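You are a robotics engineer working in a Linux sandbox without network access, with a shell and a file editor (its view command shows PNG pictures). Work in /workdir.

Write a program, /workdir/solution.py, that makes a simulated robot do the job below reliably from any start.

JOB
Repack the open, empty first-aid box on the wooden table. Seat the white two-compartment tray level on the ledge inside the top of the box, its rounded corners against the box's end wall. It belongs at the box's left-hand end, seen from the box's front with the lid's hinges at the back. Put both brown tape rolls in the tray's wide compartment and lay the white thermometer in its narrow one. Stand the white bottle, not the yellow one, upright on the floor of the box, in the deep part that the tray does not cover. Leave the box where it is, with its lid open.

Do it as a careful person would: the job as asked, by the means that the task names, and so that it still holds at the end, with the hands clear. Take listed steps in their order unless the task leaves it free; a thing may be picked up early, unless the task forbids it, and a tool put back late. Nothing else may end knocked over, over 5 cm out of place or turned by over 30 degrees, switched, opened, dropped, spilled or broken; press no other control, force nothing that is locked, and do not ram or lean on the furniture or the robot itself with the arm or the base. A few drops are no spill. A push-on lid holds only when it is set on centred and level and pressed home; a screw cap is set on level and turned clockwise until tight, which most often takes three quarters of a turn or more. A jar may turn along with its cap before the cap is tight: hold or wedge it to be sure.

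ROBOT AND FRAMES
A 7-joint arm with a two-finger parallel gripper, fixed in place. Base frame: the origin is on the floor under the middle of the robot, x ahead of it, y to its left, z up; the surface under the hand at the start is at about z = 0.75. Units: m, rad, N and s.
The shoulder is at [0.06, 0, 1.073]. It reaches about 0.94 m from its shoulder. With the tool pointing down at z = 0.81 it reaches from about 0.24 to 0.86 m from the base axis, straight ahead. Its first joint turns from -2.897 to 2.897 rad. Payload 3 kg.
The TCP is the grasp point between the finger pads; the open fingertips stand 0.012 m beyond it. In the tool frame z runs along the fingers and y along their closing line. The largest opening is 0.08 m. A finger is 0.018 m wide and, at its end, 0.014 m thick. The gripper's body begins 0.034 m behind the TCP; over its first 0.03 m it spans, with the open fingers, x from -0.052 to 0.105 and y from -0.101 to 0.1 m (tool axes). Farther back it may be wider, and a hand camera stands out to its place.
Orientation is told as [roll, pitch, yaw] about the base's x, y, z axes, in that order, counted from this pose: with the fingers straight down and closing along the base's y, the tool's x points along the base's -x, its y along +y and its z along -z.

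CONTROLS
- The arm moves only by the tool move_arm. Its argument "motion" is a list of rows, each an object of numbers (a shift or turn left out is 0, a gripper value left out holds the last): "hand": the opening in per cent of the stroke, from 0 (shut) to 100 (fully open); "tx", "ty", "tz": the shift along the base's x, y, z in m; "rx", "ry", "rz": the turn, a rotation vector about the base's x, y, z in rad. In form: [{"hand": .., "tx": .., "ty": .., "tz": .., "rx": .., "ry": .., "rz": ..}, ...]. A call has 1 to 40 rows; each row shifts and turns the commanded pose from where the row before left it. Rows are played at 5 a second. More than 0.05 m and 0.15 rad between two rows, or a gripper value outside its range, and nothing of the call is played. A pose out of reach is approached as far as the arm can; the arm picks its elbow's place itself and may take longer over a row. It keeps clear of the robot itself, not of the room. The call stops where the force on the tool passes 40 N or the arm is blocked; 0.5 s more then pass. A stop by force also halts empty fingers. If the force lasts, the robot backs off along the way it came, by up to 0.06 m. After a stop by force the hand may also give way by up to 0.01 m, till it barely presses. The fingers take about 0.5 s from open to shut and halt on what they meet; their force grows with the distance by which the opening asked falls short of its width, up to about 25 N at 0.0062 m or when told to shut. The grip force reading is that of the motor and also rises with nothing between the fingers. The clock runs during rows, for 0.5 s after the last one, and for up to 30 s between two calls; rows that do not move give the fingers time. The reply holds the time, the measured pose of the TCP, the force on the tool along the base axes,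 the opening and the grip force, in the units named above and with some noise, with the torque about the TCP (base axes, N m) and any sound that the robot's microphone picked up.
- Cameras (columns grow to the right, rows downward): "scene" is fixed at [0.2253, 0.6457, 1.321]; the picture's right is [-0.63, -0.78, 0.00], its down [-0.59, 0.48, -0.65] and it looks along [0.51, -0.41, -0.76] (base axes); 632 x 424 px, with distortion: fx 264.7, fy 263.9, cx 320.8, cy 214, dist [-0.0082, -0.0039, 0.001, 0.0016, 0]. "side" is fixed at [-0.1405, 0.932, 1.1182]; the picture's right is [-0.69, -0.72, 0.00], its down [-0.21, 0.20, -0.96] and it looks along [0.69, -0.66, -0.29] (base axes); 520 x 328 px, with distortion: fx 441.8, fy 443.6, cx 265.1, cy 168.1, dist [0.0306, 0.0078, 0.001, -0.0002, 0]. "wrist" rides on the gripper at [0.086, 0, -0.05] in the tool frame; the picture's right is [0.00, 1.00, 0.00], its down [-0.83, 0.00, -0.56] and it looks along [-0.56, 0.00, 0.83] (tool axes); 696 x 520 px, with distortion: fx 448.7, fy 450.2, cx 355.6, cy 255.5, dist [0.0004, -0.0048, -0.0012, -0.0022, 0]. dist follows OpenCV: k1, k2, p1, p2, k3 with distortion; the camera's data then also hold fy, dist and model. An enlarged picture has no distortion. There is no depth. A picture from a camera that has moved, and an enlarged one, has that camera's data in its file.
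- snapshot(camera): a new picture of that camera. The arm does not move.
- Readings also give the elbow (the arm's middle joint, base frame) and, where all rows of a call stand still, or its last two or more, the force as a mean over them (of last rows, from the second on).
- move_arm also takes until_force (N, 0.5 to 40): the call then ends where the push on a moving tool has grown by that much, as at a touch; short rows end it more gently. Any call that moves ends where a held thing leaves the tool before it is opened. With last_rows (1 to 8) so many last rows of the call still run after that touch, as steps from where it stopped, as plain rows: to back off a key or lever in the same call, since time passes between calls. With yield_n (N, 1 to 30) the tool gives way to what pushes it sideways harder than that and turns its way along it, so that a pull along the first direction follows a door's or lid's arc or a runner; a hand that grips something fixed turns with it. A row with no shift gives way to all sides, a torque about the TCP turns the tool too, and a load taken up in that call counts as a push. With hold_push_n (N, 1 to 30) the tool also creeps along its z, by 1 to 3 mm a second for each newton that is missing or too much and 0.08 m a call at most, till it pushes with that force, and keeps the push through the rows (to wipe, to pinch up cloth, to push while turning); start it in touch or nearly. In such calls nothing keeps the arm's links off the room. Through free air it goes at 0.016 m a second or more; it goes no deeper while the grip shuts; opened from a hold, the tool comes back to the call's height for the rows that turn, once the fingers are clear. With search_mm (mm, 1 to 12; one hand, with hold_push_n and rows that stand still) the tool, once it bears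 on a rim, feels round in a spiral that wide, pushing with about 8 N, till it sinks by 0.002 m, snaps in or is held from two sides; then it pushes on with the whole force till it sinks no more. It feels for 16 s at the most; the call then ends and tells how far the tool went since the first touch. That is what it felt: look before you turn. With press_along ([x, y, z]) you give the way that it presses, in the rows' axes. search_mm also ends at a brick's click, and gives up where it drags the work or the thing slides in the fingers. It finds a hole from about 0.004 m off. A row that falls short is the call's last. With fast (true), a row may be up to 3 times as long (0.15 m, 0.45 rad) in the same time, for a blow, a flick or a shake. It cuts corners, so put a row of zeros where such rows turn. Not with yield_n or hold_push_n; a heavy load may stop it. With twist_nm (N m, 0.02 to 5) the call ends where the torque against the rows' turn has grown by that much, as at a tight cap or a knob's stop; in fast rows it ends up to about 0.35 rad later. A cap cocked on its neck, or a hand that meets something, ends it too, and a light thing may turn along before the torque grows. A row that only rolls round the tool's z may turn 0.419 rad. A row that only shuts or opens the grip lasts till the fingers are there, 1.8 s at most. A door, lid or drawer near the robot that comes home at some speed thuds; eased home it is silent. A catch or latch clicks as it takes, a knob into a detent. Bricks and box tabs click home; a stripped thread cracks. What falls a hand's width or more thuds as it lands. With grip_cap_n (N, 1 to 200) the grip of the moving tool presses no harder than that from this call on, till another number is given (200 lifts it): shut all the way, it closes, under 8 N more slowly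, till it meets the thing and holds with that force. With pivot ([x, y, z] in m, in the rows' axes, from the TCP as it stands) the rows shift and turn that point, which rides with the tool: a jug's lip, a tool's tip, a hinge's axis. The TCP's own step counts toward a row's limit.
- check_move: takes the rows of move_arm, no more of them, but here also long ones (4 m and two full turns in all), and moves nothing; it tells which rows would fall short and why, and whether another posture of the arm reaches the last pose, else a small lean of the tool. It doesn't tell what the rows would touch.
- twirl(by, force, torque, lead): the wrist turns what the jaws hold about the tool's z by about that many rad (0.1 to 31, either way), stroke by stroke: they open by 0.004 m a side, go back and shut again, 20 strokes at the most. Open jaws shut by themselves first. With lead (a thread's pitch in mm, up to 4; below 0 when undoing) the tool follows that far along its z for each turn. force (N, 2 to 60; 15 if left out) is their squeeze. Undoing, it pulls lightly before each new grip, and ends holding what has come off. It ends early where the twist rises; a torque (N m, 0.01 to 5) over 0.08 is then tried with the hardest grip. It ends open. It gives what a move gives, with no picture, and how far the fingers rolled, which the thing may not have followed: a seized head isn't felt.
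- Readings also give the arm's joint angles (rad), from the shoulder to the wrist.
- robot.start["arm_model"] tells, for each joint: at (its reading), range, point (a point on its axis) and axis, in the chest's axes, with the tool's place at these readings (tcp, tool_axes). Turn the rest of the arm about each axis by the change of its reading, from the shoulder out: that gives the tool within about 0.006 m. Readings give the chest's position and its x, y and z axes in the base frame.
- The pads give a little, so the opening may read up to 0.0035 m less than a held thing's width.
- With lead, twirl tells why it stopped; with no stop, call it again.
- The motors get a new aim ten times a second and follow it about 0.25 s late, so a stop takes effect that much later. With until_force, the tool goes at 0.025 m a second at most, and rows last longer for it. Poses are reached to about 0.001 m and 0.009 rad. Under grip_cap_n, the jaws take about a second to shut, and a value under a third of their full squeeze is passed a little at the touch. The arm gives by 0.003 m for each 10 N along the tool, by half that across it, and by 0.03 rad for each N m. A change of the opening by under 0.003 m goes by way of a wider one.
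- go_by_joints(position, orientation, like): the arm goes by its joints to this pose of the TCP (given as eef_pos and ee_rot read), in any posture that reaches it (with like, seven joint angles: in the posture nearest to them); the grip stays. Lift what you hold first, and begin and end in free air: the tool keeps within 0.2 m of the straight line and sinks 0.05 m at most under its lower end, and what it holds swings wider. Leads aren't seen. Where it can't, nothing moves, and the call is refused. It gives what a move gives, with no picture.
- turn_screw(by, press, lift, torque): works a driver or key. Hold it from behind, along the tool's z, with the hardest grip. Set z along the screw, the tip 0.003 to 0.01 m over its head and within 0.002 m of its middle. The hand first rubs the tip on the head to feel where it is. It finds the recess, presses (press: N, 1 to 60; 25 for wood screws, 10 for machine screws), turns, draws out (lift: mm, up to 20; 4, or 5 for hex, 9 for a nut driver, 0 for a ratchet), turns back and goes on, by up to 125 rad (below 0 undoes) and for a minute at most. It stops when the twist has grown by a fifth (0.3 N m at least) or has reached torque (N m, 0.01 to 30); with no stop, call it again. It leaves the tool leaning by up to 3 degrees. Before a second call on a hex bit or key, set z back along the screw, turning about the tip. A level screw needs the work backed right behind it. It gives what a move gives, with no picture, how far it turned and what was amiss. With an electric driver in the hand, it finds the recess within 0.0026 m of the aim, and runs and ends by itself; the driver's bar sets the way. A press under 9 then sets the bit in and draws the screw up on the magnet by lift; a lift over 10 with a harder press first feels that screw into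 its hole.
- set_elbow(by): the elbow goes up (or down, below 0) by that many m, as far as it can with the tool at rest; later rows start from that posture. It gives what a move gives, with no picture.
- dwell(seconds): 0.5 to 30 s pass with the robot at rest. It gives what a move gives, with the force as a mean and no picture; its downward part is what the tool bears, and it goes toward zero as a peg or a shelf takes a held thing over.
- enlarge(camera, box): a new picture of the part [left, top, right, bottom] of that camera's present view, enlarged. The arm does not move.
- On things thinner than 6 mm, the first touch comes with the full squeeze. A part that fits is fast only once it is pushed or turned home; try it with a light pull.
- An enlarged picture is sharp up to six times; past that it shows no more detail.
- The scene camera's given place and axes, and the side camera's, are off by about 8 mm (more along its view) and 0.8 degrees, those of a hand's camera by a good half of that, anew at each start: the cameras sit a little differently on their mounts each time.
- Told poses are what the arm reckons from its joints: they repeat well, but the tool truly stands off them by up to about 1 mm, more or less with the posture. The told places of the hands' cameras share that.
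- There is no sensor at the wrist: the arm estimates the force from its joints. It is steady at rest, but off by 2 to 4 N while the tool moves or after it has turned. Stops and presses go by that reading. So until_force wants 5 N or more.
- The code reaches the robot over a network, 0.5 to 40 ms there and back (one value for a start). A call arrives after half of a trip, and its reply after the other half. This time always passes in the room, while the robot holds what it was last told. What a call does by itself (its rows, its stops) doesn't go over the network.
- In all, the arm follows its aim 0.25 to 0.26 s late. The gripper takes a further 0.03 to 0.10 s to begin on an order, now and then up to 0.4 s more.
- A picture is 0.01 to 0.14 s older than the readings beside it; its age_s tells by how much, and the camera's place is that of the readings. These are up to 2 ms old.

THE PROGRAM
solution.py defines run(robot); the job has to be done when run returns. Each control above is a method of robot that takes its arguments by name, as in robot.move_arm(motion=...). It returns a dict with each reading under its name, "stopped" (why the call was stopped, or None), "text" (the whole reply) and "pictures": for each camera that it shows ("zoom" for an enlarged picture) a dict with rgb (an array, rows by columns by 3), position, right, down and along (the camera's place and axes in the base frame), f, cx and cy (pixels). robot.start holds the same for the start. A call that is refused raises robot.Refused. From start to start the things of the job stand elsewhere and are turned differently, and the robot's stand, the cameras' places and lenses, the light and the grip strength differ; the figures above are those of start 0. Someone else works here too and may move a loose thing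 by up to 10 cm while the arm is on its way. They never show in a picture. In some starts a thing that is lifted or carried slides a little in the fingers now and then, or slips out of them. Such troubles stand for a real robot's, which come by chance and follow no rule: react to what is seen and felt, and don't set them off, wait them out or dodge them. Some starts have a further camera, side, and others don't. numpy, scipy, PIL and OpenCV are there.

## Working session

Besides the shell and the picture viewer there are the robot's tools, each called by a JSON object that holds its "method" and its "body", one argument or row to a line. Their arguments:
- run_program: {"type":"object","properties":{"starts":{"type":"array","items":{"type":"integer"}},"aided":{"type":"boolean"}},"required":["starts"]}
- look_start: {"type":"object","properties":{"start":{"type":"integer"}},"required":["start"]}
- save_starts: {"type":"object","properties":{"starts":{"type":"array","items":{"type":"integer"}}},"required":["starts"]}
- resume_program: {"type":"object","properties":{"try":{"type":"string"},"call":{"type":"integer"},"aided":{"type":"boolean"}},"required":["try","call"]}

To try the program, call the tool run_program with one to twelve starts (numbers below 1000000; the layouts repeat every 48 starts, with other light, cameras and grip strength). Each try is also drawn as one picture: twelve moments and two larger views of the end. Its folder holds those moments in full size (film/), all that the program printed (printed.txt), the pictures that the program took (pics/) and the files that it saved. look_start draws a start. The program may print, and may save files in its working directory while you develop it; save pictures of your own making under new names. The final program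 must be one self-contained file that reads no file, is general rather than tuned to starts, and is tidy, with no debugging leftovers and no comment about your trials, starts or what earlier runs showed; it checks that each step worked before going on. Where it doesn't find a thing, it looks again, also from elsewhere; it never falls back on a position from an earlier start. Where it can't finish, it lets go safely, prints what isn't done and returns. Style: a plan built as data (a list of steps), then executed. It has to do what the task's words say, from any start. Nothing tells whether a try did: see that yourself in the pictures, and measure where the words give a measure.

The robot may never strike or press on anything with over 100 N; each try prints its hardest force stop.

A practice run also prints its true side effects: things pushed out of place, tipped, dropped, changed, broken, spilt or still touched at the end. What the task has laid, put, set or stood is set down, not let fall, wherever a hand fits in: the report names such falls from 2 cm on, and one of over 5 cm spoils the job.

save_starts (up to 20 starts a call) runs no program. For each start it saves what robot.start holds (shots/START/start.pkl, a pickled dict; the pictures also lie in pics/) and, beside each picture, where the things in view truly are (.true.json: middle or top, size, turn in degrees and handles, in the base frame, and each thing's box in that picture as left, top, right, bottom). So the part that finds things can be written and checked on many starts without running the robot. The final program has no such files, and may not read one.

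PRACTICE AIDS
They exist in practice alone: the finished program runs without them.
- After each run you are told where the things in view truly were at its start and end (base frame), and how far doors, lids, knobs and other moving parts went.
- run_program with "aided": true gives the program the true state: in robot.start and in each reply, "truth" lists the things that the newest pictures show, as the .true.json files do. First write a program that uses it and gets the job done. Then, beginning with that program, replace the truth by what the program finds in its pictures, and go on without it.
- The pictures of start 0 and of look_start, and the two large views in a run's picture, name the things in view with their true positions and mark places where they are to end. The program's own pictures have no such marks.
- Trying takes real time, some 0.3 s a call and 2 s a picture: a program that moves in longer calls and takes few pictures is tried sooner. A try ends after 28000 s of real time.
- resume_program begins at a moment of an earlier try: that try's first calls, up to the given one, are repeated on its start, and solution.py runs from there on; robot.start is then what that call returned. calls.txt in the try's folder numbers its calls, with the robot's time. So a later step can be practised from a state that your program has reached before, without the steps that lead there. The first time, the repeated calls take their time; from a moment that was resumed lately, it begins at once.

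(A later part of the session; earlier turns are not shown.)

```bash
cd /workdir && cat src/45_vision.py
```

```text
# ---------------------------------------------------------------------------------------------
# Pictures
# ---------------------------------------------------------------------------------------------

def camera_pose(picture):
    result = np.eye(4)
    result[:3] = np.array([picture[key] for key in ("right", "down", "along", "position")]).T
    return result


def brown(yellow, red, light):
    return ramp(red, 0.28, 0.42) * ramp(red, 1.1, 0.9)


def wood(yellow, red, light):
    return ramp(yellow, 0.25, 0.45) * ramp(yellow, 1.2, 1.0) * ramp(red, -0.05, 0.05) * ramp(red, 0.42, 0.3)


def green_label(yellow, red, light):
    dark = ramp(cv2.dilate(light, np.ones((41, 41))) - light, 0.5, 0.8)
    return cv2.dilate(ramp(red, 0.15, 0.1) * ramp(0.3 * yellow - red, 0.02, 0.06) * dark, np.ones((3, 3)))


SHADES = {
    "wood": wood, "brown": brown, "label": green_label,
    "not brown": lambda *planes: 1 - brown(*planes),
    "white": lambda yellow, red, light: ramp(np.hypot(yellow, red), 0.45, 0.25),
    "blue": lambda yellow, red, light: ramp(red, -0.1, -0.3) * ramp(yellow, 0.15, -0.1),
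    "yellow": lambda yellow, red, light: ramp(yellow, 1.3, 1.8),
}


class Lens:
    """The wrist camera: its told seat on the tool, the error of that seat, and its colour cast."""

    def __init__(self, picture, tool, opening):
        self.seat = inverse(tool) @ camera_pose(picture)
        self.error = np.eye(4)
        self.cast = np.zeros(2)
        view = View(picture, self, opening)
        fingers = ~view.free & (view.light > np.median(view.light[~view.free])) & (view.shows("wood") < 0.5)
        self.cast = np.array([np.median(view.yellow[fingers]), np.median(view.red[fingers])])


class View:
    """A picture of the wrist camera. Hues are ratios of colours, which shadows leave as they are."""

    def __init__(self, picture, lens, opening):
        self.lens, self.told = lens, camera_pose(picture)
        self.focal = np.array([picture["f"], picture.get("fy", picture["f"])])
        self.centre = np.array([picture["cx"], picture["cy"]])
        self.distortion = np.array(picture.get("dist", np.zeros(5)), float)
        logs = np.log(cv2.GaussianBlur(picture["rgb"].astype(np.float32), (0, 0), 0.8) + 4)
        self.yellow = (logs[..., 0] + logs[..., 1]) / 2 - logs[..., 2] - np.float32(lens.cast[0])
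        self.red = logs[..., 0] - logs[..., 1] - np.float32(lens.cast[1])
        self.light = logs.mean(2)
        self.free = np.zeros(self.light.shape, bool)
        self.free[3:-3, 3:-3] = ~self.covered([carry(self.tool, part) for part in finger_parts(opening)], 6)[3:-3, 3:-3]

    @lru_cache(maxsize=8)
    def shows(self, colour):
        """How well each pixel shows a colour, from 0 to 1."""
        return SHADES[colour](self.yellow, self.red, self.light)

    @property
    def camera(self):
        return self.told @ self.lens.error

    @property
    def tool(self):
        return self.told @ inverse(self.lens.seat)

    def project(self, points):
        camera = self.camera
        local = (points - camera[:3, 3]) @ camera[:3, :3]
        depth = np.maximum(local[..., 2], 1e-3)
        x, y = np.clip(local[..., 0] / depth, -2, 2), np.clip(local[..., 1] / depth, -2, 2)
        k1, k2, p1, p2, _ = self.distortion
        r = x * x + y * y
        gain = 1 + k1 * r + k2 * r * r
        return np.stack([x * gain + 2 * p1 * x * y + p2 * (r + 2 * x * x),
                         y * gain + 2 * p2 * x * y + p1 * (r + 2 * y * y)], -1) * self.focal + self.centre

    def on_level(self, pixels, z):
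        """Where the rays through pixels meet a level plane."""
        flat = cv2.undistortPoints(((pixels - self.centre) / self.focal)[None], np.eye(3), self.distortion)
        rays = np.c_[flat.reshape(-1, 2), np.ones(len(pixels))] @ self.camera[:3, :3].T
        return self.camera[:3, 3] + rays * (z - self.camera[2, 3]) / np.minimum(rays[:, 2:], -1e-3)

    def at(self, image, pixels):
        columns = np.clip(pixels[..., 0] + 0.5, 0, image.shape[1] - 1).astype(int)
        return image[np.clip(pixels[..., 1] + 0.5, 0, image.shape[0] - 1).astype(int), columns]

    def covered(self, parts, margin):
        """The pixels on which convex parts appear, or within a margin of them."""
        mask = np.zeros(self.light.shape, np.uint8)
        for part in parts:
            cv2.fillConvexPoly(mask, cv2.convexHull(self.project(part).round().astype(np.int32)), 1)
        return cv2.dilate(mask, np.ones((2 * margin + 1,) * 2, np.uint8)) > 0

    def change(self, image, pixels, normals, offsets):
        """By how much an image rises across each normal, at each offset along it."""
        ends = [pixels[:, None] + (offsets + side)[:, None] * normals[:, None] for side in (-1, 1)]
        before, after = (map_coordinates(image, [e[..., 1], e[..., 0]], order=1, mode="nearest") for e in ends)
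        return after - before


# ---------------------------------------------------------------------------------------------
# Edges of things, and poses fitted to them
# ---------------------------------------------------------------------------------------------

EDGE_SPACING, LEAST_CONTRAST, HUE_BLEED = 6.0, 0.008, 0.5
EDGE_TOLERANCE = 0.0008
LENS_PLAY = np.array([0.006, 0.006, 0.01, 0.012, 0.012, 0.012])
ON_LEVEL = np.array([0.02, 0.02, 0.0, 0.0, 0.0, 0.3])


def level_line(points, by_hue=False, up=1):
    return points[::up], np.tile([0.0, 0.0, up], (len(points), 1)), by_hue


def band(radius, z):
    return lathe((radius, z)), lathe((1.0, 0.0)), False


# Mixtures of yellow and red that rise from a thing to what lies round it.
HUES = {"roll": [(0.0, -1.0), (0.8, -0.8)]}
AGAINST_WOOD = [(0.9, 0.45)]

# Closed lines that show on a thing besides its outline, the way their surface faces, and whether hue marks them.
LINES = {
    "roll": [level_line(lathe((CORE_RADIUS, ROLL_HEIGHT)), True), level_line(lathe((CORE_RADIUS, 0.0)), True, -1)],
    "tray": [level_line(rounded(*TRAY_HALF, TRAY_RIM, *TRAY_CORNERS)),
             level_line(rounded(0.0395, 0.076, TRAY_RIM, 0.030, 0.0005) + [WIDE_X, 0, 0]),
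             level_line(rounded(0.0205, 0.076, TRAY_RIM, 0.0005, 0.002) + [NARROW_X, 0, 0])],
    "bottle": [level_line(lathe((CAP_RADIUS, BOTTLE_HEIGHT))), band(BOTTLE_RADIUS, 0.008), band(BOTTLE_RADIUS, 0.056)],
}


def along_line(view, corners):
    """Evenly spaced points on a closed line, their outward normals in the picture, and the corners they follow."""
    corners = np.vstack([corners, corners[:1]])
    lengths = np.linalg.norm(np.diff(corners, axis=0), axis=1)
    distances = np.linalg.norm((corners[1:] + corners[:-1]) / 2 - view.camera[:3, 3], axis=1)
    run = np.r_[0, np.cumsum(lengths / distances * view.focal[0])]
    marks = np.arange(EDGE_SPACING / 2, run[-1], EDGE_SPACING)
    points = np.stack([np.interp(marks, run, axis) for axis in corners.T], 1)
    index = np.searchsorted(run, marks) - 1
    ahead = unit(view.project(points + 1e-4 * unit(corners[index + 1] - corners[index])) - view.project(points))
    return points, ahead[:, ::-1] * [1, -1], index


class Edges:
    """Points on a thing's outline that nothing hides, with their normals in a picture.

    Against the wood, the change of hue marks the outline. Where white stands against white
    (plain), changes of brightness count too, and so do the lines on the thing."""

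    def __init__(self, view, thing, others=(), plain=False):
        self.view, self.kind, self.plain = view, thing.kind, plain
        self.pixels_per_metre = view.focal[0] / np.linalg.norm(thing.middle - view.camera[:3, 3])
        parts = thing.parts
        shapes = [view.project(part).astype(np.float32) for part in parts]
        hulls = [cv2.convexHull(shape, returnPoints=False)[:, 0] for shape in shapes]
        found = []
        for k, part in enumerate(parts):
            points, normals, _ = along_line(view, part[hulls[k]])
            rest = [shapes[j][hulls[j]] for j in range(len(parts)) if j != k]
            shown = np.array([all(cv2.pointPolygonTest(hull, pixel, True) < -1 for hull in rest)
                              for pixel in map(tuple, view.project(points))], bool)
            found.append((points[shown], normals[shown], np.ones(shown.sum(), bool)))
        for corners, facing, by_hue in LINES.get(thing.kind, []):
            points, normals, index = along_line(view, carry(thing.pose, corners))
            shown = np.sum(facing[index] @ thing.pose[:3, :3].T * unit(view.camera[:3, 3] - points), 1) > 0.25
            shown &= plain or by_hue
            found.append((points[shown], -normals[shown], np.full(shown.sum(), by_hue)))
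        points, normals, by_hue = (np.concatenate(column) for column in zip(*found))
        shown = view.at(view.free, view.project(points))
        holders = [other for other in others if other.kind in ("box", "tray") and other.kind != thing.kind]
        if holders and shown.any():
            toward = unit(view.camera[:3, 3] - points[shown])[:, None]
            rays = points[shown, None] + np.linspace(0.004, 0.12, 60)[:, None] * toward
            shown[shown] = Room(holders).distance(rays.reshape(-1, 3)).reshape(-1, 60).min(1) > 0.0003
        self.points, self.normals, self.by_hue = points[shown], normals[shown], by_hue[shown]

    def contrast(self, offsets):
        """How strong an edge of the right sort lies at each offset along each normal."""
        view, pixels = self.view, self.view.project(self.points)
        yellow, red = (view.change(image, pixels, self.normals, offsets + HUE_BLEED) for image in (view.yellow, view.red))
        hue = np.max([a * yellow + b * red for a, b in HUES.get(self.kind, AGAINST_WOOD)], 0)
        light = 0.35 * self.plain * abs(view.change(view.light, pixels, self.normals, offsets))
        return np.where(self.by_hue[:, None], np.maximum(hue - 0.06, 0) + light * ramp(hue, -0.12, -0.06),
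                        light * ramp(abs(hue), 0.2, 0.1))

    def offsets(self, window):
        """How far along its normal each point's edge lies, and how strong it is."""
        offsets = np.arange(-window - 1, window + 1.1, 0.5)
        contrast = self.contrast(offsets)
        peaks = (contrast[:, 1:-1] >= contrast[:, :-2]) & (contrast[:, 1:-1] > contrast[:, 2:])
        best = 1 + np.argmax(peaks * contrast[:, 1:-1] * np.exp(-(offsets[1:-1] / window) ** 2), 1)
        before, peak, after = (contrast[np.arange(len(best)), best + k] for k in (-1, 0, 1))
        finer = np.clip((before - after) / np.minimum(2 * (before + after - 2 * peak), -1e-9), -1, 1)
        return offsets[best] + 0.5 * finer, peak * peaks.any(1)

    def window(self, reach):
        return np.ceil(max(2.0, reach * self.pixels_per_metre))

    def match(self):
        """The share of the edges that show in their places; a miss counts less where no wood is behind."""
        tolerance = self.window(EDGE_TOLERANCE)
        offsets, strength = self.offsets(tolerance + 1)
        found = ramp(strength, 0.004, 0.025) * (abs(offsets) < tolerance)
        behind = self.view.at(self.view.shows("wood"), self.view.project(self.points) + 3 * tolerance * self.normals)
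        missed = (1 - found) * (1.0 if self.plain else 0.4 + 0.6 * behind)
        return found.sum() / (found.sum() + missed.sum() + 2)


def pull(edges, frame):
    """Pixels along their normals by which edges move for each unit of a twist in a frame."""
    pixels = edges.view.project(edges.points)
    slopes = np.stack([np.sum((edges.view.project(edges.points + 1e-5 * axis) - pixels) * edges.normals, 1) / 1e-5
                       for axis in frame[:3, :3].T], 1)
    return np.c_[slopes, np.cross(carry(inverse(frame), edges.points), slopes)]


def level_frame(thing):
    return pose(*thing.middle)


def fit(sightings, reach, others=(), plain=False, play=ON_LEVEL, frame=None, lens=None):
    """Move things, each given with its views, onto edges that lie within reach.

    play is how far each part of a twist in the frame may go; by default the frame is level.
    With a lens, its error is fitted too."""
    count = len(sightings)
    scale = np.r_[np.tile(play, count), LENS_PLAY * (lens is not None)]
    frames = [level_frame(thing) if frame is None else frame for thing, _ in sightings]
    moved = np.zeros(len(scale))
    for reach in np.geomspace(reach, EDGE_TOLERANCE, 5 if lens is None else 9):
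        rows, wanted, windows = [], [], []
        for k, (thing, views) in enumerate(sightings):
            for view in views:
                edges = Edges(view, thing, others, plain)
                offsets, strength = edges.offsets(edges.window(reach))
                found = strength > LEAST_CONTRAST
                row = np.zeros((found.sum(), len(scale)))
                row[:, 6 * k:6 * k + 6] = pull(edges, frames[k])[found]
                row[:, -6:] = -pull(edges, view.camera)[found]
                rows.append(row * scale)
                wanted.append(offsets[found])
                windows.append(np.full(found.sum(), edges.window(reach)))
        rows, wanted, windows = np.vstack(rows), np.concatenate(wanted), np.concatenate(windows)
        step = np.zeros(len(scale))
        for share in np.geomspace(2.0, 0.35, 10):
            weights = 0.2 / (1 + ((wanted - rows @ step) / (share * windows)) ** 2) ** 2
            step = np.linalg.solve(rows.T * weights @ rows + np.eye(len(scale)), rows.T @ (weights * wanted) - moved)
        moved += step
        twists = [twist(vector) for vector in (step * scale).reshape(-1, 6)]
        for (thing, _), own, change in zip(sightings, frames, twists):
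            thing.pose = own @ change @ inverse(own) @ thing.pose
        if lens is not None:
            lens.error = lens.error @ twists[-1]


# ---------------------------------------------------------------------------------------------
# Finding things by their colours
# ---------------------------------------------------------------------------------------------

def on_axis(xs, z, ys=(0.0,)):
    return block(xs, ys, (z,))


# Points that show a colour from whichever side they are seen; the first of them leads the search.
COLOURS = {
    "box": [("white", np.vstack([[(0, -0.06, 0.05)], rounded(0.108, 0.062, 0.004, 0.029),
                                 rounded(0.123, 0.083, 0.097, 0.036)]))],
    "tray": [("white", np.vstack([[(0, 0, 0.016)], rounded(0.058, 0.073, 0.002, 0.027, 0.002)[::2],
                                  rounded(0.058, 0.073, 0.031, 0.027, 0.002)[1::2],
                                  block((-0.058, 0.0, 0.058), (-0.035, 0.0, 0.035), (0.016,))]))],
    "roll": [("brown", lathe((0.012, 0.004))[::2]), ("not brown", lathe((0.027, 0.012))[::2])],
    "thermometer": [("blue", np.vstack([on_axis((0.038, 0.029, 0.034, 0.043, 0.048), 0.0055), on_axis((-0.052,), 0.011)])),
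                    ("white", on_axis((-0.06, -0.045, -0.03, -0.015, 0.0), 0.0055, (-0.006, 0.006))),
                    ("white", on_axis((0.004, 0.010, 0.016), 0.0055))],
    "bottle": [("white", np.vstack([[(0, 0, 0.08)], lathe((0.014, 0.075), (0.008, 0.112))[::3]])),
               ("label", np.stack([lathe((0.018, z))[::3] for z in (0.012, 0.024, 0.036)], 1))],
}


def colour_match(view, poses, colour, points):
    """For each pose, the share of the points that show a colour; of each row of points one will do."""
    points = points.reshape(len(points), -1, 3)
    pixels = view.project(carry(poses, points.reshape(-1, 3))).reshape(len(poses), *points.shape[:2], 2)
    return np.where(view.at(view.free, pixels), view.at(view.shows(colour), pixels), 0.45).max(2).mean(1)


def surroundings(kind, rest):
    """Pairs of points round a resting thing, at its foot and top, of which one always shows the table."""
    points = carry(rest, np.vstack(SHAPES[kind]))
    grown = (points[:, None] + lathe((0.007, 0.0))[::2]).reshape(-1, 3)
    hull = cv2.convexHull(grown[:, :2].astype(np.float32))[:, 0]
    hull = np.vstack([hull, hull[:1]])
    run = np.r_[0, np.cumsum(np.linalg.norm(np.diff(hull, axis=0), axis=1))]
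    ring = np.stack([np.interp(np.linspace(0, run[-1], 32, endpoint=False), run, axis) for axis in hull.T], 1)
    ring = ring[ring[:, 1] < 0.02] if kind == "box" else ring
    pairs = np.stack([np.c_[ring, np.full(len(ring), z)] for z in (0.0, points[:, 2].max())], 1)
    return carry(inverse(rest), pairs.reshape(-1, 3)).reshape(pairs.shape)


def likeness(view, kind, poses, around=None):
    """How well a picture's colours agree with a thing in each of the poses, from 0 to 1."""
    probes = COLOURS[kind] + ([] if around is None else [("wood", around)] * 2)
    return np.prod([colour_match(view, poses, *probe) for probe in probes], 0) ** (2 / len(probes))


def best_apart(poses, scores, count):
    """The best poses that differ clearly from each other."""
    chosen = []
    while len(chosen) < count and scores.max(initial=0) > 0.2:
        best = poses[scores.argmax()]
        chosen.append(best)
        change = abs(poses - best)
        scores = np.where((change[:, :3, 3].max(1) < 0.025) & (change[:, :3, :3].max((1, 2)) < 0.5), 0, scores)
    return chosen


def find(view, kind, level=TABLE_Z, near=None, within=0.15, others=()):
    """What may be things of a kind that rest at a level, each with its score, the best first."""
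    colour, lead = COLOURS[kind][0][0], COLOURS[kind][0][1][:1]
    rows, columns = np.nonzero(((view.shows(colour) > 0.5) & view.free)[::2, ::2])
    if not len(rows):
        return []
    step = {"box": 0.016, "tray": 0.01, "bottle": 0.007}.get(kind, 0.003)
    found = []
    for rest in RESTS[kind]:
        around = surroundings(kind, rest) if level < TABLE_Z + 0.001 else None
        spots = view.on_level(2.0 * np.c_[columns, rows], level + carry(rest, lead)[0, 2])
        close = np.linalg.norm(spots[:, :2] - (view.camera[:2, 3] if near is None else near[:2]), axis=1)
        spots = step * np.unique(np.round(spots[close < (0.85 if near is None else within + 0.04), :2] / step), axis=0)
        yaws = [0] if kind in ROUND and tilt(rest) < 0.1 else range(0, 360, 5 if kind == "thermometer" else 12)
        poses, scores = [], []
        for yaw in yaws:
            turned = pose(0, 0, level, rad(yaw)) @ rest
            batch = shifted(np.repeat(turned[None], len(spots), 0), *(spots - carry(turned, lead)[0, :2]).T)
            if around is not None:
                batch = batch[colour_match(view, batch, "wood", around[::4]) > 0.3]
            poses.append(batch)
            scores.append(likeness(view, kind, batch, around))
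        for guess in best_apart(np.concatenate(poses), np.concatenate(scores), 4):
            for spread in (1.0, 0.5, 0.25):
                moves = scatter(150, spread * np.array([step, step, 0, 0, 0, 0.12 * (len(yaws) > 1)]))
                middle = level_frame(Thing(kind, guess))
                options = middle @ moves @ inverse(middle) @ guess
                guess = options[likeness(view, kind, options, around).argmax()]
            thing = Thing(kind, guess, [view])
            fit([(thing, [view])], 1.5 * step + 0.004, others, around is None)
            score = likeness(view, kind, thing.pose[None], around)[0] * Edges(view, thing, others, around is None).match()
            found.append((score * (1.0 if rest is RESTS[kind][0] else 0.85), thing))
    return sorted(found, key=lambda entry: -entry[0])


def scatter(count, spread):
    """Small moves, the first of them none."""
    vectors = np.random.default_rng(0).normal(size=(count, 6)) * spread
    vectors[0] = 0
    moves = np.tile(np.eye(4), (count, 1, 1))
    moves[:, :3, :3], moves[:, :3, 3] = Rotation.from_rotvec(vectors[:, 3:]).as_matrix(), vectors[:, :3]
    return moves
```

```bash
cd /workdir && cat src/50_scene.py src/60_handling.py src/70_plan.py
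```

```text
# ---------------------------------------------------------------------------------------------
# The scene: what is known of the things, and the looking that it takes
# ---------------------------------------------------------------------------------------------

ABOVE_LID = TABLE_Z + 0.31
SURVEY_STEP, SURVEY_LIMIT = rad(35), 2.75
SURVEYS = [(0.31, 1.13, rad(-4)), (0.40, 1.12, rad(10)), (0.33, 1.09, rad(-16))]
LIKELY, FAIR, SURE = 0.25, 0.45, 0.68
KINDS = {"box": "box", "tray": "tray", "first roll": "roll", "second roll": "roll",
         "thermometer": "thermometer", "bottle": "bottle"}


def over(holder, point, margin=0.0):
    """Whether a point lies over the box or the tray."""
    half = BOX_OUTER[:2] if holder.kind == "box" else TRAY_HALF
    return bool(np.all(abs(carry(inverse(holder.pose), point[None])[0, :2]) < np.add(half, margin)))


class Scene:
    def __init__(self, robot):
        self.arm = Arm(robot)
        self.lens = Lens(robot.start["pictures"]["wrist"], self.arm.pose, self.arm.width)
        self.things, self.table = {}, Table()
        self.overview, self.surveys, self.calibrated = [], 0, False

    def knows(self, name):
        return name in self.things and bool(self.things[name].views)

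    def room(self, *without):
        return Room([thing for thing in self.things.values() if thing not in without], self.table)

    def in_box(self, thing):
        return thing.kind != "box" and "box" in self.things and over(self.things["box"], thing.middle)

    def holders(self, thing):
        return [self.things[name] for name in ("box", "tray") if self.in_box(thing) and self.knows(name)]

    def snap(self):
        self.arm.rest()
        picture = self.arm.robot.snapshot(camera="wrist")["pictures"]["wrist"]
        return View(picture, self.lens, self.arm.width)

    def travel(self, end):
        self.arm.go(*route(self.arm, self.room(), end, hand_points(STROKE)[0]), opening=STROKE)
        self.arm.raise_elbow()

    def look(self, point, distance, yaw=None, lean=0.0):
        """A view of a point, as nearly from the wanted side as reach, room and the line of sight allow."""
        arm, options = self.arm, []
        yaw = arm.bearing(point) if yaw is None else yaw
        for turn, more_lean, farther in product(range(-165, 181, 15), (0, -10, 10, 20, 30), np.arange(0, 0.17, 0.04)):
            tool = hand_pose((0, 0, 0), yaw + rad(turn), lean + rad(more_lean))
            tool[:3, 3] = point - carry(tool @ self.lens.seat, (distance + farther) * np.array([[0, -0.1, 1]]))[0]
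            options.append((tool, abs(turn) / 30 + abs(more_lean) / 15 + farther / 0.05))
        poses, costs = unzipped(options)
        usable = (arm.slack(poses) > 0.03) & (self.knows("box") | (poses[:, 2, 3] > ABOVE_LID))
        usable[usable] = self.room().spare(poses[usable], hand_points(STROKE)[0]) > 0.03
        if not usable.any():
            raise Setback("no place to look from")
        poses, costs = poses[usable], costs[usable]
        sight = point + np.linspace(0.25, 0.9, 14)[:, None, None] * ((poses @ self.lens.seat)[:, :3, 3] - point)
        blocked = self.room().distance(sight.reshape(-1, 3)).reshape(14, -1).min(0) < 0.012
        self.travel(poses[np.argmin(costs + 3 * blocked)])
        return self.snap()

    def survey(self):
        """Sweep over the table to both its ends, each time from other places."""
        arm = self.arm
        radius, z, lean = SURVEYS[self.surveys % len(SURVEYS)]
        self.surveys += 1
        self.overview = []
        middle = arm.bearing(self.things["box"].middle if "box" in self.things else arm.pose[:3, 3])
        for side, first in ((1, 0), (-1, 1)):
            for bearing in middle + side * SURVEY_STEP * np.arange(first, 6):
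                if abs(bearing) > SURVEY_LIMIT:
                    break
                self.travel(hand_pose(arm.point_at(bearing, radius, z), bearing, lean))
                self.overview.append(self.snap())
                if np.array_split(self.overview[-1].shows("wood"), 4, 1)[::side][-1].mean() < 0.06:
                    break

    def plausible(self, name, thing, level=TABLE_Z):
        """Whether a find is neither another known thing nor in a place where nothing can rest at its level."""
        if thing.kind != "box" and self.in_box(thing) != (level > TABLE_Z):
            return False
        return all(np.linalg.norm(other.middle - thing.middle) > 0.028 for key, other in self.things.items()
                   if key != name and other.views and other.kind not in ("box", "tray"))

    def candidates(self, name):
        """What the overview shows that may be a thing, the likeliest first."""
        found = sorted((entry for view in self.overview for entry in find(view, KINDS[name])), key=lambda e: -e[0])
        kept = []
        for score, thing in found:
            if score > LIKELY and self.plausible(name, thing) and all(
                    np.linalg.norm(thing.middle - other.middle) > 0.03 for _, other in kept):
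                kept.append((score, thing))
        return kept[:3]

    def match(self, thing, view):
        return Edges(view, thing, self.holders(thing), self.in_box(thing)).match()

    def refit(self, thing, view, reach):
        """A copy of a thing, moved onto the edges in a view."""
        copy = Thing(thing.kind, thing.pose, [view])
        fit([(copy, [view])], reach, self.holders(thing), self.in_box(thing))
        return copy

    def levels(self, name, point):
        """The heights at which a thing may have come to rest near a point."""
        if name == "box" or not self.knows("box") or not over(self.things["box"], point, 0.12):
            return [TABLE_Z]
        if name == "tray":
            return [TABLE_Z]
        tray = [BOX_LEDGE + TRAY_FLOOR, BOX_LEDGE + TRAY_RIM] if self.in_box(self.things["tray"]) else []
        return TABLE_Z + np.array([0.0, BOX_FLOOR] + tray)

    def sight(self, name, view, guess, within=0.15):
        """Take a thing's pose from a view, at a guess or else near it; False if it does not show there."""
        best = self.refit(guess, view, 0.006)
        score = self.match(best, view) * (likeness(view, best.kind, best.pose[None])[0] > 0.1)
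        if score < SURE:
            for level in self.levels(name, guess.middle):
                holders = [self.things[key] for key in ("box", "tray") if level > TABLE_Z and self.knows(key)]
                for likely, thing in find(view, guess.kind, level, guess.middle, within, holders):
                    match = self.match(thing, view) - 0.05
                    if likely > LIKELY and match > score and self.plausible(name, thing, level):
                        best, score = thing, match
        if score < FAIR:
            return False
        if apart(best.pose, guess.pose) < 0.004 and np.linalg.norm(turn_between(best.pose, guess.pose)) < 0.05:
            joint = Thing(best.kind, best.pose, guess.views[-5:] + [view])
            fit([(joint, joint.views)], 0.002, self.holders(best), self.in_box(best))
            best = joint if self.match(joint, view) > score - 0.15 else best
        known = self.things.setdefault(name, best)
        known.pose, known.views = best.pose, best.views
        return True

    def search(self, name):
        """Find a thing: round its last place, in the overview, and then in a new one."""
        lost = self.things.get(name)
        if lost is not None:
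            for turn in (0, 100):
                view = self.look(lost.middle, 0.32, self.arm.bearing(lost.middle) + rad(turn))
                if self.sight(name, view, lost, 0.3):
                    return
        candidates = [] if lost else self.candidates(name)
        if not candidates:
            self.survey()
        for score, thing in candidates or self.candidates(name):
            if score > SURE and name != "box":
                self.things[name] = thing
                return
            if self.sight(name, self.look(thing.middle, 0.3), thing, 0.05):
                return
        self.overview = []
        raise Setback(f"the {name} does not show")

    def calibrate(self, tray, looks, reach):
        """Fit the camera's seat and the tray to more views of it, from all sides; True if they all agree."""
        views = [self.look(tray.middle, distance, self.arm.bearing(tray.middle) + rad(turn)) for turn, distance in looks]
        turned = Thing("tray", tray.pose @ pose(yaw=np.pi))
        fit([(tray, tray.views + views)], reach, lens=self.lens)
        fit([(turned, views)], reach)
        own, other = ([Edges(view, thing).match() for view in views] for thing in (tray, turned))
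        tray.views += views
        if sum(other) > sum(own):
            tray.pose = turned.pose
            fit([(tray, tray.views)], reach, lens=self.lens)
        return min(Edges(view, tray).match() for view in views) > 0.8

    def look_into_box(self):
        """Bring the box, and all that is thought to be in it, up to date."""
        box = self.things["box"]
        view = self.look(carry(box.pose, np.array([[0, -0.01, 0.09]]))[0], 0.26, heading(box.pose) + np.pi / 2, rad(-10))
        for name in KINDS:
            thing = self.things.get(name)
            if thing is box or thing is not None and self.in_box(thing):
                if not self.sight(name, view, thing):
                    thing.views = []

    def map_table(self, views):
        for view in views:
            self.table.add(view, self.things.values())


# ---------------------------------------------------------------------------------------------
# Taking things up and setting them down
# ---------------------------------------------------------------------------------------------

NEAR, OVERTRAVEL, SLIDE_LIMIT = 0.045, 0.002, 0.015
OFF_WALL, PAST_WALL = 0.004, 0.0015


def holds(arm, grips):
    return max(grips.width - 0.004, 0.0008) < arm.width < grips.width + 0.003


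def check_unmoved(scene, thing, least):
    """Stop if the thing no longer shows where the fingers are going."""
    view = scene.snap()
    seen = scene.refit(thing, view, 0.005)
    if len(Edges(view, thing).points) > 50 and (scene.match(seen, view) < least or apart(seen.pose, thing.pose) > 0.007):
        raise Setback(f"the {thing.kind} has moved")


def approach(scene, name, plan):
    """Come over a thing and see it from there; returns the move to make and how well the thing showed."""
    arm, thing = scene.arm, scene.things[name]
    move = plan(0.2)
    for _ in range(4):
        if move is None:
            break
        scene.travel(shifted(move.start @ move.grip, z=RISES[thing.kind][0]))
        view = scene.snap()
        if not scene.sight(name, view, thing):
            break
        scene.map_table([view])
        move = plan(2.0)
        hover = None if move is None else shifted(move.start @ move.grip, z=RISES[thing.kind][0])
        if move and apart(hover, arm.aim) < 0.015 and np.linalg.norm(turn_between(hover, arm.aim)) < 0.2:
            return move, scene.match(thing, view)
    raise Setback(f"the {name} is not where it was")


def take(scene, thing, move, match):
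    arm, grip = scene.arm, move.start @ move.grip
    arm.settle(shifted(grip, z=NEAR))
    check_unmoved(scene, thing, 0.6 * match)
    arm.grip(move.grips.opening)
    if arm.feel_down(grip) > 0.003:
        raise Setback(f"the fingers met something at the {thing.kind}")
    check_unmoved(scene, thing, 0.5 * match)
    arm.grip(0.0, rows=2)
    if not holds(arm, move.grips):
        raise Setback(f"the fingers missed the {thing.kind}")
    arm.go(shifted(grip, z=RISES[thing.kind][0]), row_shift=0.02)


def set_down(scene, thing, move, goal):
    """Carry the held thing to a pose and lower it till it rests; the tray then slides to the box's end wall."""
    arm, end = scene.arm, goal @ move.grip
    seating = thing.kind == "tray" and scene.in_box(Thing("tray", goal))
    aside = goal[:2, 0] * seating
    body = np.vstack([hand_points(arm.width)[0], carry(inverse(move.grip), np.vstack(SHAPES[thing.kind]))])
    arm.go(*route(arm, scene.room(thing), shifted(end, *OFF_WALL * aside, RISES[thing.kind][1]), body))
    arm.raise_elbow()
    arm.settle(shifted(end, *OFF_WALL * aside, NEAR))
    if not holds(arm, move.grips):
        raise Setback(f"the {thing.kind} slipped out")
    left = arm.feel_down(shifted(end, *OFF_WALL * aside, -OVERTRAVEL))
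    if left > SLIDE_LIMIT:
        arm.follow([shifted(arm.pose, z=NEAR)])
        raise Setback(f"the {thing.kind} met something on its way down")
    if seating:
        arm.go(shifted(end, *OFF_WALL * aside, left), shifted(end, *-PAST_WALL * aside, left), row_shift=0.003)
        arm.feel_down(shifted(end, *-PAST_WALL * aside, -OVERTRAVEL))
    thing.pose = goal
    if thing.kind == "thermometer" and scene.in_box(thing):
        thing.pose = pose(*goal[:2, 3], TABLE_Z + BOX_LEDGE + TRAY_FLOOR, heading(goal))


def let_go(scene, thing, move):
    """Open the fingers no wider than there is room for, and rise clear."""
    arm = scene.arm
    arm.grip(max(move.grips.release, min(arm.width + 0.006, STROKE)), rows=3)
    arm.follow([shifted(arm.aim, z=np.clip(ABOVE_LID - arm.aim[2, 3], 0, RISES[thing.kind][1]))], row_shift=0.02)


def transfer(scene, name, plan):
    """Take a thing to a goal. If that fails with the thing in hand, it is put back."""
    arm, thing = scene.arm, scene.things[name]
    move = None
    try:
        move, match = approach(scene, name, plan)
        take(scene, thing, move, match)
        set_down(scene, thing, move, move.goal)
    except Setback:
        if move is not None and arm.opening == 0:
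            put_back(scene, thing, move)
        raise
    finally:
        thing.views = []
        if move is not None:
            let_go(scene, thing, move)


def put_back(scene, thing, move):
    arm = scene.arm
    try:
        if holds(arm, move.grips):
            set_down(scene, thing, move, move.start)
            return
    except Setback:
        if holds(arm, move.grips):
            arm.feel_down(shifted(arm.pose, z=(move.start @ move.grip)[2, 3] - arm.pose[2, 3]))
    thing.pose = shifted(move.start, *(arm.pose - move.start @ move.grip)[:2, 3])


def planner(scene, name, goals=None, without=()):
    """Plans a thing's move from where it then is, to its goals or else to a bare place on the table."""
    def plan(turn_cost):
        thing = scene.things[name]
        room = scene.room(thing, *without)
        ends = parking_goals(scene.arm, room, thing) if goals is None else goals(scene.things, thing)
        return best_move(scene.arm, room, thing, grips_on(thing, goals is None), ends, turn_cost)
    return plan


def make_room(scene, name, goals):
    """Where no grip leads to the goal, park what is in the way, or the thing itself for another grip."""
    thing = scene.things[name]
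    loose = [key for key in KINDS if key not in ("box", name) and scene.knows(key) and not scene.in_box(scene.things[key])]
    near = [key for key in loose if np.linalg.norm(scene.things[key].middle - thing.middle) < 0.2]
    in_way = [key for key in near if planner(scene, name, goals, [scene.things[key]])(0.2)]
    for key in [name] * (name == "thermometer") + in_way + [name] + near:
        if planner(scene, key)(0.2):
            transfer(scene, key, planner(scene, key))
            scene.search(key)
            return
    raise Setback(f"no grip on the {name}")


# ---------------------------------------------------------------------------------------------
# Steps
# ---------------------------------------------------------------------------------------------

def find_tray(scene):
    """The tray also serves to calibrate the camera, at first from high up."""
    scene.survey()
    for _, tray in scene.candidates("tray"):
        tray.views = [view for view in scene.overview if len(Edges(view, tray).points) > 40]
        if scene.calibrate(tray, [(-90, 0.4), (90, 0.4)], 0.018):
            scene.things["tray"] = tray
            scene.overview += tray.views[-2:]
            return
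        scene.lens.error = np.eye(4)
    raise Setback("the tray does not show")


def calibrate_closely(scene):
    if not scene.knows("tray"):
        scene.search("tray")
    tray = scene.things["tray"]
    if not scene.calibrate(tray, [(175, 0.26), (85, 0.26), (0, 0.22)], 0.008):
        tray.views = []
        raise Setback("the views of the tray disagree")
    scene.calibrated = True
    scene.overview += tray.views[-3:]


def take_stock(scene):
    """Find the small things, note the yellow bottle as an obstacle, and map the rest of the table."""
    for name in KINDS:
        try:
            if not scene.knows(name):
                scene.search(name)
        except Setback as why:
            print(f"Setback: {why}.")
    view = max(scene.overview, key=lambda view: (view.shows("yellow") * view.free).sum(), default=None)
    if view is not None and (view.shows("yellow") * view.free).sum() > 200:
        pixel = np.median(np.argwhere(view.shows("yellow") * view.free > 0.5), 0)[None, ::-1]
        scene.things["yellow bottle"] = Thing("yellow bottle", pose(*view.on_level(pixel, TABLE_Z + 0.04)[0, :2], TABLE_Z))
    scene.map_table(scene.overview)
    scene.overview = []


def pack(name, goals, scene):
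    """One go at getting a thing to its place; each starts from what has been seen last."""
    missing = [key for key in ("box", "tray", name) if not scene.knows(key)]
    if missing:
        scene.search(missing[0])
    elif planner(scene, name, goals)(0.2) is None:
        make_room(scene, name, goals)
    else:
        if name == "tray":
            scene.look_into_box()
        transfer(scene, name, planner(scene, name, goals))
        scene.look_into_box()


def withdraw(scene):
    arm = scene.arm
    bearing = arm.bearing(arm.pose[:3, 3])
    scene.travel(hand_pose(arm.point_at(bearing, 0.42, ABOVE_LID + 0.03), bearing))


# ---------------------------------------------------------------------------------------------
# Checks
# ---------------------------------------------------------------------------------------------

def seen_in(scene, name, holder):
    """A thing as last seen, in the frame of the box or the tray; None if either is unknown."""
    if scene.knows(name) and scene.knows(holder):
        return Thing(KINDS[name], inverse(scene.things[holder].pose) @ scene.things[name].pose)
    return None


def tray_seated(scene):
    tray = seen_in(scene, "tray", "box")
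    return tray is not None and (apart(tray.pose, pose(SEAT_X, 0, BOX_LEDGE)) < 0.006 and tilt(tray.pose) < rad(3)
                                 and abs(heading(tray.pose)) < rad(4))


def in_compartment(name, left, right, scene):
    thing = seen_in(scene, name, "tray")
    return thing is not None and bool(left < thing.middle[0] < right and abs(thing.middle[1]) < TRAY_HALF[1]
                                      and 0 < thing.middle[2] < TRAY_RIM - 0.01)


def bottle_stands(scene):
    bottle = seen_in(scene, "bottle", "box")
    return bottle is not None and bool(bottle.upright and SEAT_X + TRAY_HALF[0] < bottle.middle[0] < BOX_WELL[0]
                                       and abs(bottle.middle[1]) < BOX_WELL[1] and bottle.pose[2, 3] < 0.01)


def hand_clear(scene):
    return scene.arm.pose[2, 3] > ABOVE_LID and scene.arm.radius(scene.arm.pose[:3, 3]) < 0.45


# ---------------------------------------------------------------------------------------------
# The plan
# ---------------------------------------------------------------------------------------------

@dataclass
class Step:
    """An action is repeated till its check holds; a vital step that stays undone ends the job."""
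    text: str
    action: Callable
    check: Callable
    vital: bool = False
    goes: int = 3


def packing(text, name, goals, check, vital=False):
    return Step(text, partial(pack, name, goals), check, vital, goes=12)


PREPARATION = [
    Step("find the tray", find_tray, lambda scene: "tray" in scene.things, vital=True),
    Step("find the box", lambda scene: scene.search("box"), lambda scene: scene.knows("box"), vital=True),
    Step("calibrate the camera", calibrate_closely, lambda scene: scene.calibrated, vital=True),
    Step("take stock of the table", take_stock, lambda scene: scene.table.bare.any()),
]
PACKING = [
    packing("seat the tray at the box's left end", "tray", seat_goals, tray_seated, vital=True),
    packing("put the first roll in the wide compartment", "first roll", roll_goals,
            partial(in_compartment, "first roll", -TRAY_HALF[0], DIVIDER_X)),
    packing("put the second roll in the wide compartment", "second roll", roll_goals,
            partial(in_compartment, "second roll", -TRAY_HALF[0], DIVIDER_X)),
    packing("lay the thermometer in the narrow compartment", "thermometer", thermometer_goals,
            partial(in_compartment, "thermometer", DIVIDER_X, TRAY_HALF[0])),
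    packing("stand the white bottle in the deep part of the box", "bottle", bottle_goals, bottle_stands),
]
LEAVING = Step("take the hand clear", withdraw, hand_clear)


def execute(scene, step):
    for _ in range(step.goes):
        if step.check(scene):
            break
        try:
            step.action(scene)
        except (Setback, scene.arm.robot.Refused) as why:
            print(f"Setback: {why}.")
    return step.check(scene)


def run(robot):
    scene = Scene(robot)
    for step in PREPARATION + PACKING + PACKING:
        if not execute(scene, step) and step.vital:
            break
    execute(scene, LEAVING)
    undone = [step.text for step in PACKING + [LEAVING] if not step.check(scene)]
    print("Not done: " + "; ".join(undone) + "." if undone else "The box is packed.")
```

```bash
cd /workdir/dev && ls && for f in build.sh trace.py chaos.py chaos.txt lib.py t14.py t13.py res.py slips.py show.py ed.py; do echo "=== $f"; cat $f; done; df -h /workdir | tail -1; ls ../runs | head -80
```

```text
__pycache__
aided.py
base.py
boxviews.pkl
build.sh
cal.pkl
cal0.py
captest.py
chaos.py
chaos.txt
cols.py
ed.py
fallback_v1.py
he.npy
lib.py
mont.py
rect.py
res.py
shape.py
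shape2.py
show.py
slides.py
slips.py
spy.py
summ.py
t.py
t1.py
t10.py
t11.py
t12.py
t13.py
t14.py
t2.py
t3.py
t4.py
t5.py
t6.py
t7.py
t8.py
t9.py
trace.py
x.npy
x2.npy
=== build.sh
#!/bin/bash
# build.sh [extra files]: solution.py from src/*.py
cd /workdir; cat src/[0-9]*.py "$@" > solution.py; python3 -c "import ast;ast.parse(open('solution.py').read())" && wc -l solution.py
=== trace.py


import sys, time, traceback, functools, pickle
sys.path.append('/workdir/dev')
from spy import Spy, true_poses
_run = run
np.set_printoptions(suppress=True, precision=1, linewidth=200)
SPY = None; DEPTH = [0]


def _err(thing):
    tr = [(T, r) for k, T, r in true_poses(SPY.truth) if k == thing.kind]
    if not tr: return 'no truth'
    T, r = min(tr, key=lambda e: apart(e[0], thing.pose))
    if thing.kind == 'box': d = (inverse(T) @ thing.pose)[:3, 3]
    else: d = T[:3, :3].T @ (thing.middle - r['centre'])
    return f"err {d * 1000}" + ('' if thing.kind in ROUND else f" yaw {np.degrees(wrapped(heading(thing.pose) - heading(T))):.1f}") + f" tilt {np.degrees(tilt(thing.pose)):.0f}/{r.get('tilt')}"


def _say(t): print(f"{SPY.calls:4d} {SPY.read['t']:5.0f}s p{len(SPY.log):<3d}" + ' ' * DEPTH[0] + t)


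def _wrap(owner, name, after=None, tag=False):
    f = getattr(owner, name) if isinstance(owner, type) else globals()[name]

    def g(*a, **k):
        label = name + ' ' + ' '.join(x if isinstance(x, str) else x.kind for x in a if isinstance(x, (str, Thing)))
        if tag: SPY.tag = label; _say(label)
        DEPTH[0] += 1
        try: r = f(*a, **k)
        finally: DEPTH[0] -= 1
        if after: _say(label + ': ' + after(r, *a))
        return r
    setattr(owner, name, g) if isinstance(owner, type) else globals().__setitem__(name, g)


for n in ('approach', 'take', 'set_down', 'let_go', 'put_back', 'make_room'): _wrap(None, n, tag=True)
for n in ('survey', 'search', 'look_into_box'): _wrap(Scene, n, tag=True)
_wrap(Scene, 'sight', lambda r, s, name, view, *a: f"{r} " + (f"match {s.match(s.things[name], view):.2f} n {len(s.things[name].views)} {_err(s.things[name])}" if r else ''))
_wrap(Scene, 'calibrate', lambda r, s, tray, *a: f"{r} {_err(tray)} lens {s.lens.error[:3, 3] * 1000} {[round(float(Edges(v, tray).match()), 2) for v in tray.views]}", tag=True)
_wrap(Scene, 'candidates', lambda r, s, name: str([(round(float(a), 2), (t.middle[:2] * 100).round().astype(int).tolist()) for a, t in r]))
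_wrap(Arm, 'feel_down', lambda r, a, *x: f"left {r * 1000:.1f} w {a.width * 1000:.1f}")
_wrap(None, 'best_move', lambda m, *a: 'None' if m is None else f"grip {m.grip[:3, 3] * 1000} z {m.grip[:3, 2]} goal {m.goal[:3, 3] * 100}")
_unm = check_unmoved


def check_unmoved(scene, thing, least):
    snap = scene.snap
    def spy():
        view = snap(); seen = scene.refit(thing, view, .005)
        _say(f"  unmoved? match {scene.match(seen, view):.2f}/{least:.2f} shift {apart(seen.pose, thing.pose) * 1000:.1f} n {len(Edges(view, thing).points)} {_err(thing)}")
        return view
    scene.snap = spy
    try: _unm(scene, thing, least)
    finally: del scene.snap


def run(robot):
    global SPY
    SPY = robot = Spy(robot)
    out = sys.stdout; sys.stdout = open('notes.txt', 'w', buffering=1)
    try: _run(robot)
    except Exception: traceback.print_exc(file=sys.stdout)
    print('cpu', round(time.process_time()), 'rss', __import__('resource').getrusage(0).ru_maxrss // 1024)
    robot.save(); sys.stdout.close(); sys.stdout = out
    print(open('notes.txt').read().split('\n')[-3][:200])
=== chaos.py


# dev only: lets a held thing go, or loosens the grip, somewhere on its way
CHAOS = eval(open('/workdir/dev/chaos.txt').read())
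PACKING[:] = [PACKING[k] for k in CHAOS['steps']]
_rng = np.random.default_rng(int(time.time() * 1000) % 100000 + __import__('os').getpid())
_left = dict(CHAOS['events']); _armed = {}
_take, _play = take, Arm.play


def take(scene, thing, move, match):
    _armed.clear()
    if thing.kind in _left:
        mode, low, high = _left.pop(thing.kind)
        _armed.update(mode=mode, start=(move.start @ move.grip)[:3, 3], goal=(move.goal @ move.grip)[:3, 3], share=_rng.uniform(low, high))
    _take(scene, thing, move, match)


def _chaos_play(arm, rows, **options):
    if _armed and arm.opening == 0:
        places = np.array(arm.reading['eef_pos']) + np.cumsum([[r.get(k, 0) for k in ('tx', 'ty', 'tz')] for r in rows], 0)
        whole = np.linalg.norm((_armed['goal'] - _armed['start'])[:2])
        due = (places[:, 2] > _armed['start'][2] + 0.06) & (np.linalg.norm((places - _armed['goal'])[:, :2], axis=1) <= whole * (1 - _armed['share']) + 0.006)
        if due.any():
            k, mode = int(due.argmax()) + 1, _armed['mode']; _armed.clear()
            _say(f'CHAOS {mode} at {places[k - 1] * 100}')
            if mode == 'drop':
                tail = [dict(r) for r in rows[k:k + 2]] or [{}]
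                tail[0]['hand'] = (arm.width + 0.004) / STROKE * 100
                _play(arm, (rows[:k] + tail)[-40:] if k < 38 else tail); _play(arm, [{'hand': 0}] * 2); arm.aim = arm.pose
                arm.reading['stopped'] = 'the held thing left the tool'
                return False
            _play(arm, rows[:k])
            _play(arm, [{'hand': 0}] * 3, grip_cap_n=CHAOS.get('cap', 1)); _play(arm, [{'hand': 0}] * 2, grip_cap_n=200)
            return _play(arm, rows[k:], **options) if rows[k:] else True
    return _play(arm, rows, **options)


Arm.play = _chaos_play
=== chaos.txt
dict(steps=[0,4], events={'bottle': ('drop', -0.2, 0.8)})
=== lib.py
import glob,sys,pickle,time
sys.path.append('/workdir/dev')
exec(''.join(open(f).read() for f in sorted(glob.glob('/workdir/src/[0-9]*.py'))))
from spy import true_poses
from mont import mont
from show import bright
np.set_printoptions(suppress=True,precision=1,linewidth=200)
def tool_of(read):
    r=pose(*read['eef_pos'],*read['ee_rot'][::-1]); r[:3,:3]=r[:3,:3]@TOOL_DOWN; return r
def load(run):
    L=pickle.load(open(f'/workdir/runs/{run}/log.pkl','rb')); n=int(run.split('start')[1])
    try:
        s=pickle.load(open(f'/workdir/shots/{n}/start.pkl','rb')); lens=Lens(s['pictures']['wrist'],tool_of(s),s['grip_width'])
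    except FileNotFoundError: lens=Lens(L[0]['pic'],tool_of(L[0]['read']),L[0]['read']['grip_width'])
    return L,lens
def view_of(l,lens): return View(l['pic'],lens,l['read']['grip_width'])
def truths(l,kind): return [T for k,T,r in true_poses(l['truth']) if k==kind]
def drawn(l,v,things,others=(),scale=1,plain=False):
    im=np.ascontiguousarray(bright(l['pic']['rgb']))
    im[~v.free]=im[~v.free]//2+np.array([60,0,0],np.uint8)
    if scale!=1: im=cv2.resize(im,None,fx=scale,fy=scale,interpolation=cv2.INTER_CUBIC)
    for t in things:
        e=Edges(v,t,others,plain); o,f=e.offsets(3); f=f>.008; u=(v.project(e.points)+.5)*scale-.5
        for a,good in zip(u,f&(abs(o)<1.5)): cv2.circle(im,(int(a[0]*16),int(a[1]*16)),16,(0,255,0) if good else (0,0,255),-1,cv2.LINE_AA,4)
    return im
def err(t,T):
    d=inverse(T)@t.pose; return np.r_[d[:3,3]*1000, np.degrees(heading(d))]
=== t14.py
from lib import *
from t8 import lens_of
import os
def lens_for(run,L,lens):
    f=f'/workdir/runs/{run}/lens.npy'
    if os.path.exists(f): lens.error=np.load(f)
    else: lens_of(run,L,lens); np.save(f,lens.error)
if __name__=='__main__':
  kind=sys.argv[1]; rows=[]
  for f in sorted(sum((glob.glob(f'/workdir/runs/{a}*/log.pkl') for a in sys.argv[2:]),[])):
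    run=f.split('/')[-2]; L,lens=load(run); lens_for(run,L,lens)
    for i,l in enumerate(L):
        if l['tag'].startswith(('held','take')): continue
        v=view_of(l,lens); tr=[(T,r) for k,T,r in true_poses(l['truth']) if k==kind and r['tilt']<5 and T[2,3]<.7515]
        if not tr and i%4: continue
        found=find(v,kind); good=0; bad=max([s for s,t in found if not any(np.linalg.norm(t.middle-r['centre'])<.03 for k,T,r in true_poses(l['truth']) if k==kind)],default=0)
        if bad>.4: print('false',run,i,round(bad,2))
        for T,r in tr:
            t=Thing(kind,T); t.pose[2,3]=.75
            if v.at(v.free,v.project(t.points)).mean()<.98: continue
            good=max([s for s,x in found if apart(x.pose,T)<.012],default=0); fit([(t,[v])],.004)
            steep=np.degrees(np.arccos(unit(v.camera[:3,3]-t.middle)[2]))
            rows.append((run,i,round(steep),round(float(good),2),round(float(likeness(v,kind,t.pose[None])[0]),2),round(float(likeness(v,kind,t.pose[None],surroundings(kind,np.eye(4)))[0]),2),round(float(Edges(v,t).match()),2),round(float(Edges(v,t,plain=True).match()),2)))
  print(len(rows),np.percentile([r[3] for r in rows],[5,10,25,50,75])*100)
  for r in sorted(rows,key=lambda r:r[3])[:14]: print(*r)
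=== t13.py
from lib import *
IN_HAND=np.array([.008,.001,.008,.02,.15,.02])
for run in sorted(glob.glob('/workdir/runs/016*/log.pkl')):
    run=run.split('/')[-2]; L,lens=load(run); out=[]
    for l in L:
        if l['tag'].startswith('held') and l['tag'].split()[1] in ('tray','thermometer'):
            lens.error=l['lens']; v=view_of(l,lens); kind=l['tag'].split()[1]; tool=tool_of(l['read'])
            t=Thing(kind,tool@inverse(l['grip'])); m0=Edges(v,t,plain=True).match(); P=t.pose
            fit([(t,[v])],.005,plain=True,play=IN_HAND,frame=tool); d=inverse(tool)@t.pose@l['grip']
            out.append(f"{l['tag'][4:8]} {m0:.2f}>{Edges(v,t,plain=True).match():.2f} lk{likeness(v,kind,P[None])[0]:.2f} {d[[0,2],3]*1000} {np.degrees(turn_between(np.eye(4),d))[1]:.1f}")
    print(run[4:],' | '.join(out))
=== res.py
import sys,glob,re
for f in sorted(glob.glob(f'/workdir/runs/{sys.argv[1]}_start*/notes.txt'),key=lambda f:int(re.search(r'start(\d+)',f)[1])):
    L=open(f).read().split('\n'); print('==',f.split('/')[-2],L[-2])
    for i,l in enumerate(L):
        show=l.startswith(('Setback','Not done','Traceback')) or 'make_room' in l or 'False' in l or 'Error' in l
        m=re.search(r'sight .*match ([\d.]+) n \d+ err \[(.*?)\]',l)
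        if m and (float(m[1])<.6 or max(abs(float(x)) for x in m[2].split())>4): show=True
        m=re.search(r'calibrate tray: True err \[(.*?)\]',l)
        if m and max(abs(float(x)) for x in m[1].split())>2: show=True
        m=re.search(r'left ([\d.-]+)',l)
        if m and float(m[1])>8: show=True
        if 'stopped=' in l and 'as much as was asked' not in l and 'stopped=None' not in l and 'held thing' not in l: show=True
        if show: print(f'  {i:3d}',re.sub(r' +',' ',l.replace('; the commanded pose is now the measured one','').replace('the arm was held up ',''))[:150])
=== slips.py
import pickle,glob,sys,numpy as np
for f in sorted(sum((glob.glob(f'/workdir/runs/{a}*/moves.pkl') for a in sys.argv[1:]),[])):
    M=pickle.load(open(f,'rb')); g=None; n=0
    for a,m in zip(M,M[1:]):
        r=m['read']
        if r['gripper_force']>15 and a['read']['gripper_force']<10: g=r; n+=1; w=r['grip_width']; kind=m['tag']
        elif g is not None and a['read']['gripper_force']>15:
            d=np.subtract(r['eef_pos'],g['eef_pos'])
            if r['stopped'] and 'held thing' in r['stopped']: print(f.split('/')[-2],kind,'lift#',n,'OUT dt %.1f'%(r['t']-g['t']),'dz %.0f'%(d[2]*1000),'dxy %.0f'%(np.hypot(*d[:2])*1000),np.round(r['eef_pos'],2),r['stopped'][11:18])
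            elif r['gripper_force']>15 and abs(r['grip_width']-w)>.00035: print(f.split('/')[-2],kind,'lift#',n,'  width %.1f->%.1f'%(w*1000,r['grip_width']*1000),'dt %.1f'%(r['t']-g['t'])); w=r['grip_width']
=== show.py
import sys,pickle,cv2,numpy as np
sys.path.append('/workdir/dev')
from mont import mont
def bright(rgb):
    im=rgb[:,:,::-1].astype(np.float32); g=np.percentile(im,99)
    return (255*np.clip(im/g,0,1)**.75).astype(np.uint8)
if __name__=='__main__':
    out,cols,scale=sys.argv[1],int(sys.argv[2]),float(sys.argv[3]); ims=[];labs=[]
    for spec in sys.argv[4:]:
        run,tags=spec.split(':'); L=pickle.load(open(f'/workdir/runs/{run}/log.pkl','rb'))
        for tag in tags.split(','):
            for i,l in enumerate(L):
                if l['tag']==tag or str(i)==tag: ims.append(bright(l['pic']['rgb'])); labs.append(f"{run} {i} {l['tag']}")
    mont(ims,out,cols,scale,1,labs)
=== ed.py
s=cur=None
def edit(path):
    global s,cur
    cur='/workdir/src/'+path; s=open(cur).read()
def rep(a,b):
    global s
    assert s.count(a)==1,(cur,a,s.count(a))
    s=s.replace(a,b); open(cur,'w').write(s)
def between(a,b,new):
    global s
    i=s.index(a); j=len(s) if b is None else s.index(b,i)
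    s=s[:i]+new+s[j:]; open(cur,'w').write(s)
/dev/vda        252G  4.5G   77G   6% /
003_start0
004_start0
005_start0
006_start0
007_start0
008_start1
008_start13
008_start15
008_start3
008_start4
008_start5
008_start6
008_start7
009_start3
009_start4
010_start0
011_start1
011_start13
011_start15
011_start19
011_start2
011_start23
011_start30
011_start8
012_start3
012_start4
013_start3
014_start3
015_start3
016_start10
016_start11
016_start12
016_start14
016_start16
016_start17
016_start19
016_start5
016_start51
016_start6
016_start7
016_start9
017_start18
017_start20
017_start21
017_start22
017_start24
017_start25
```

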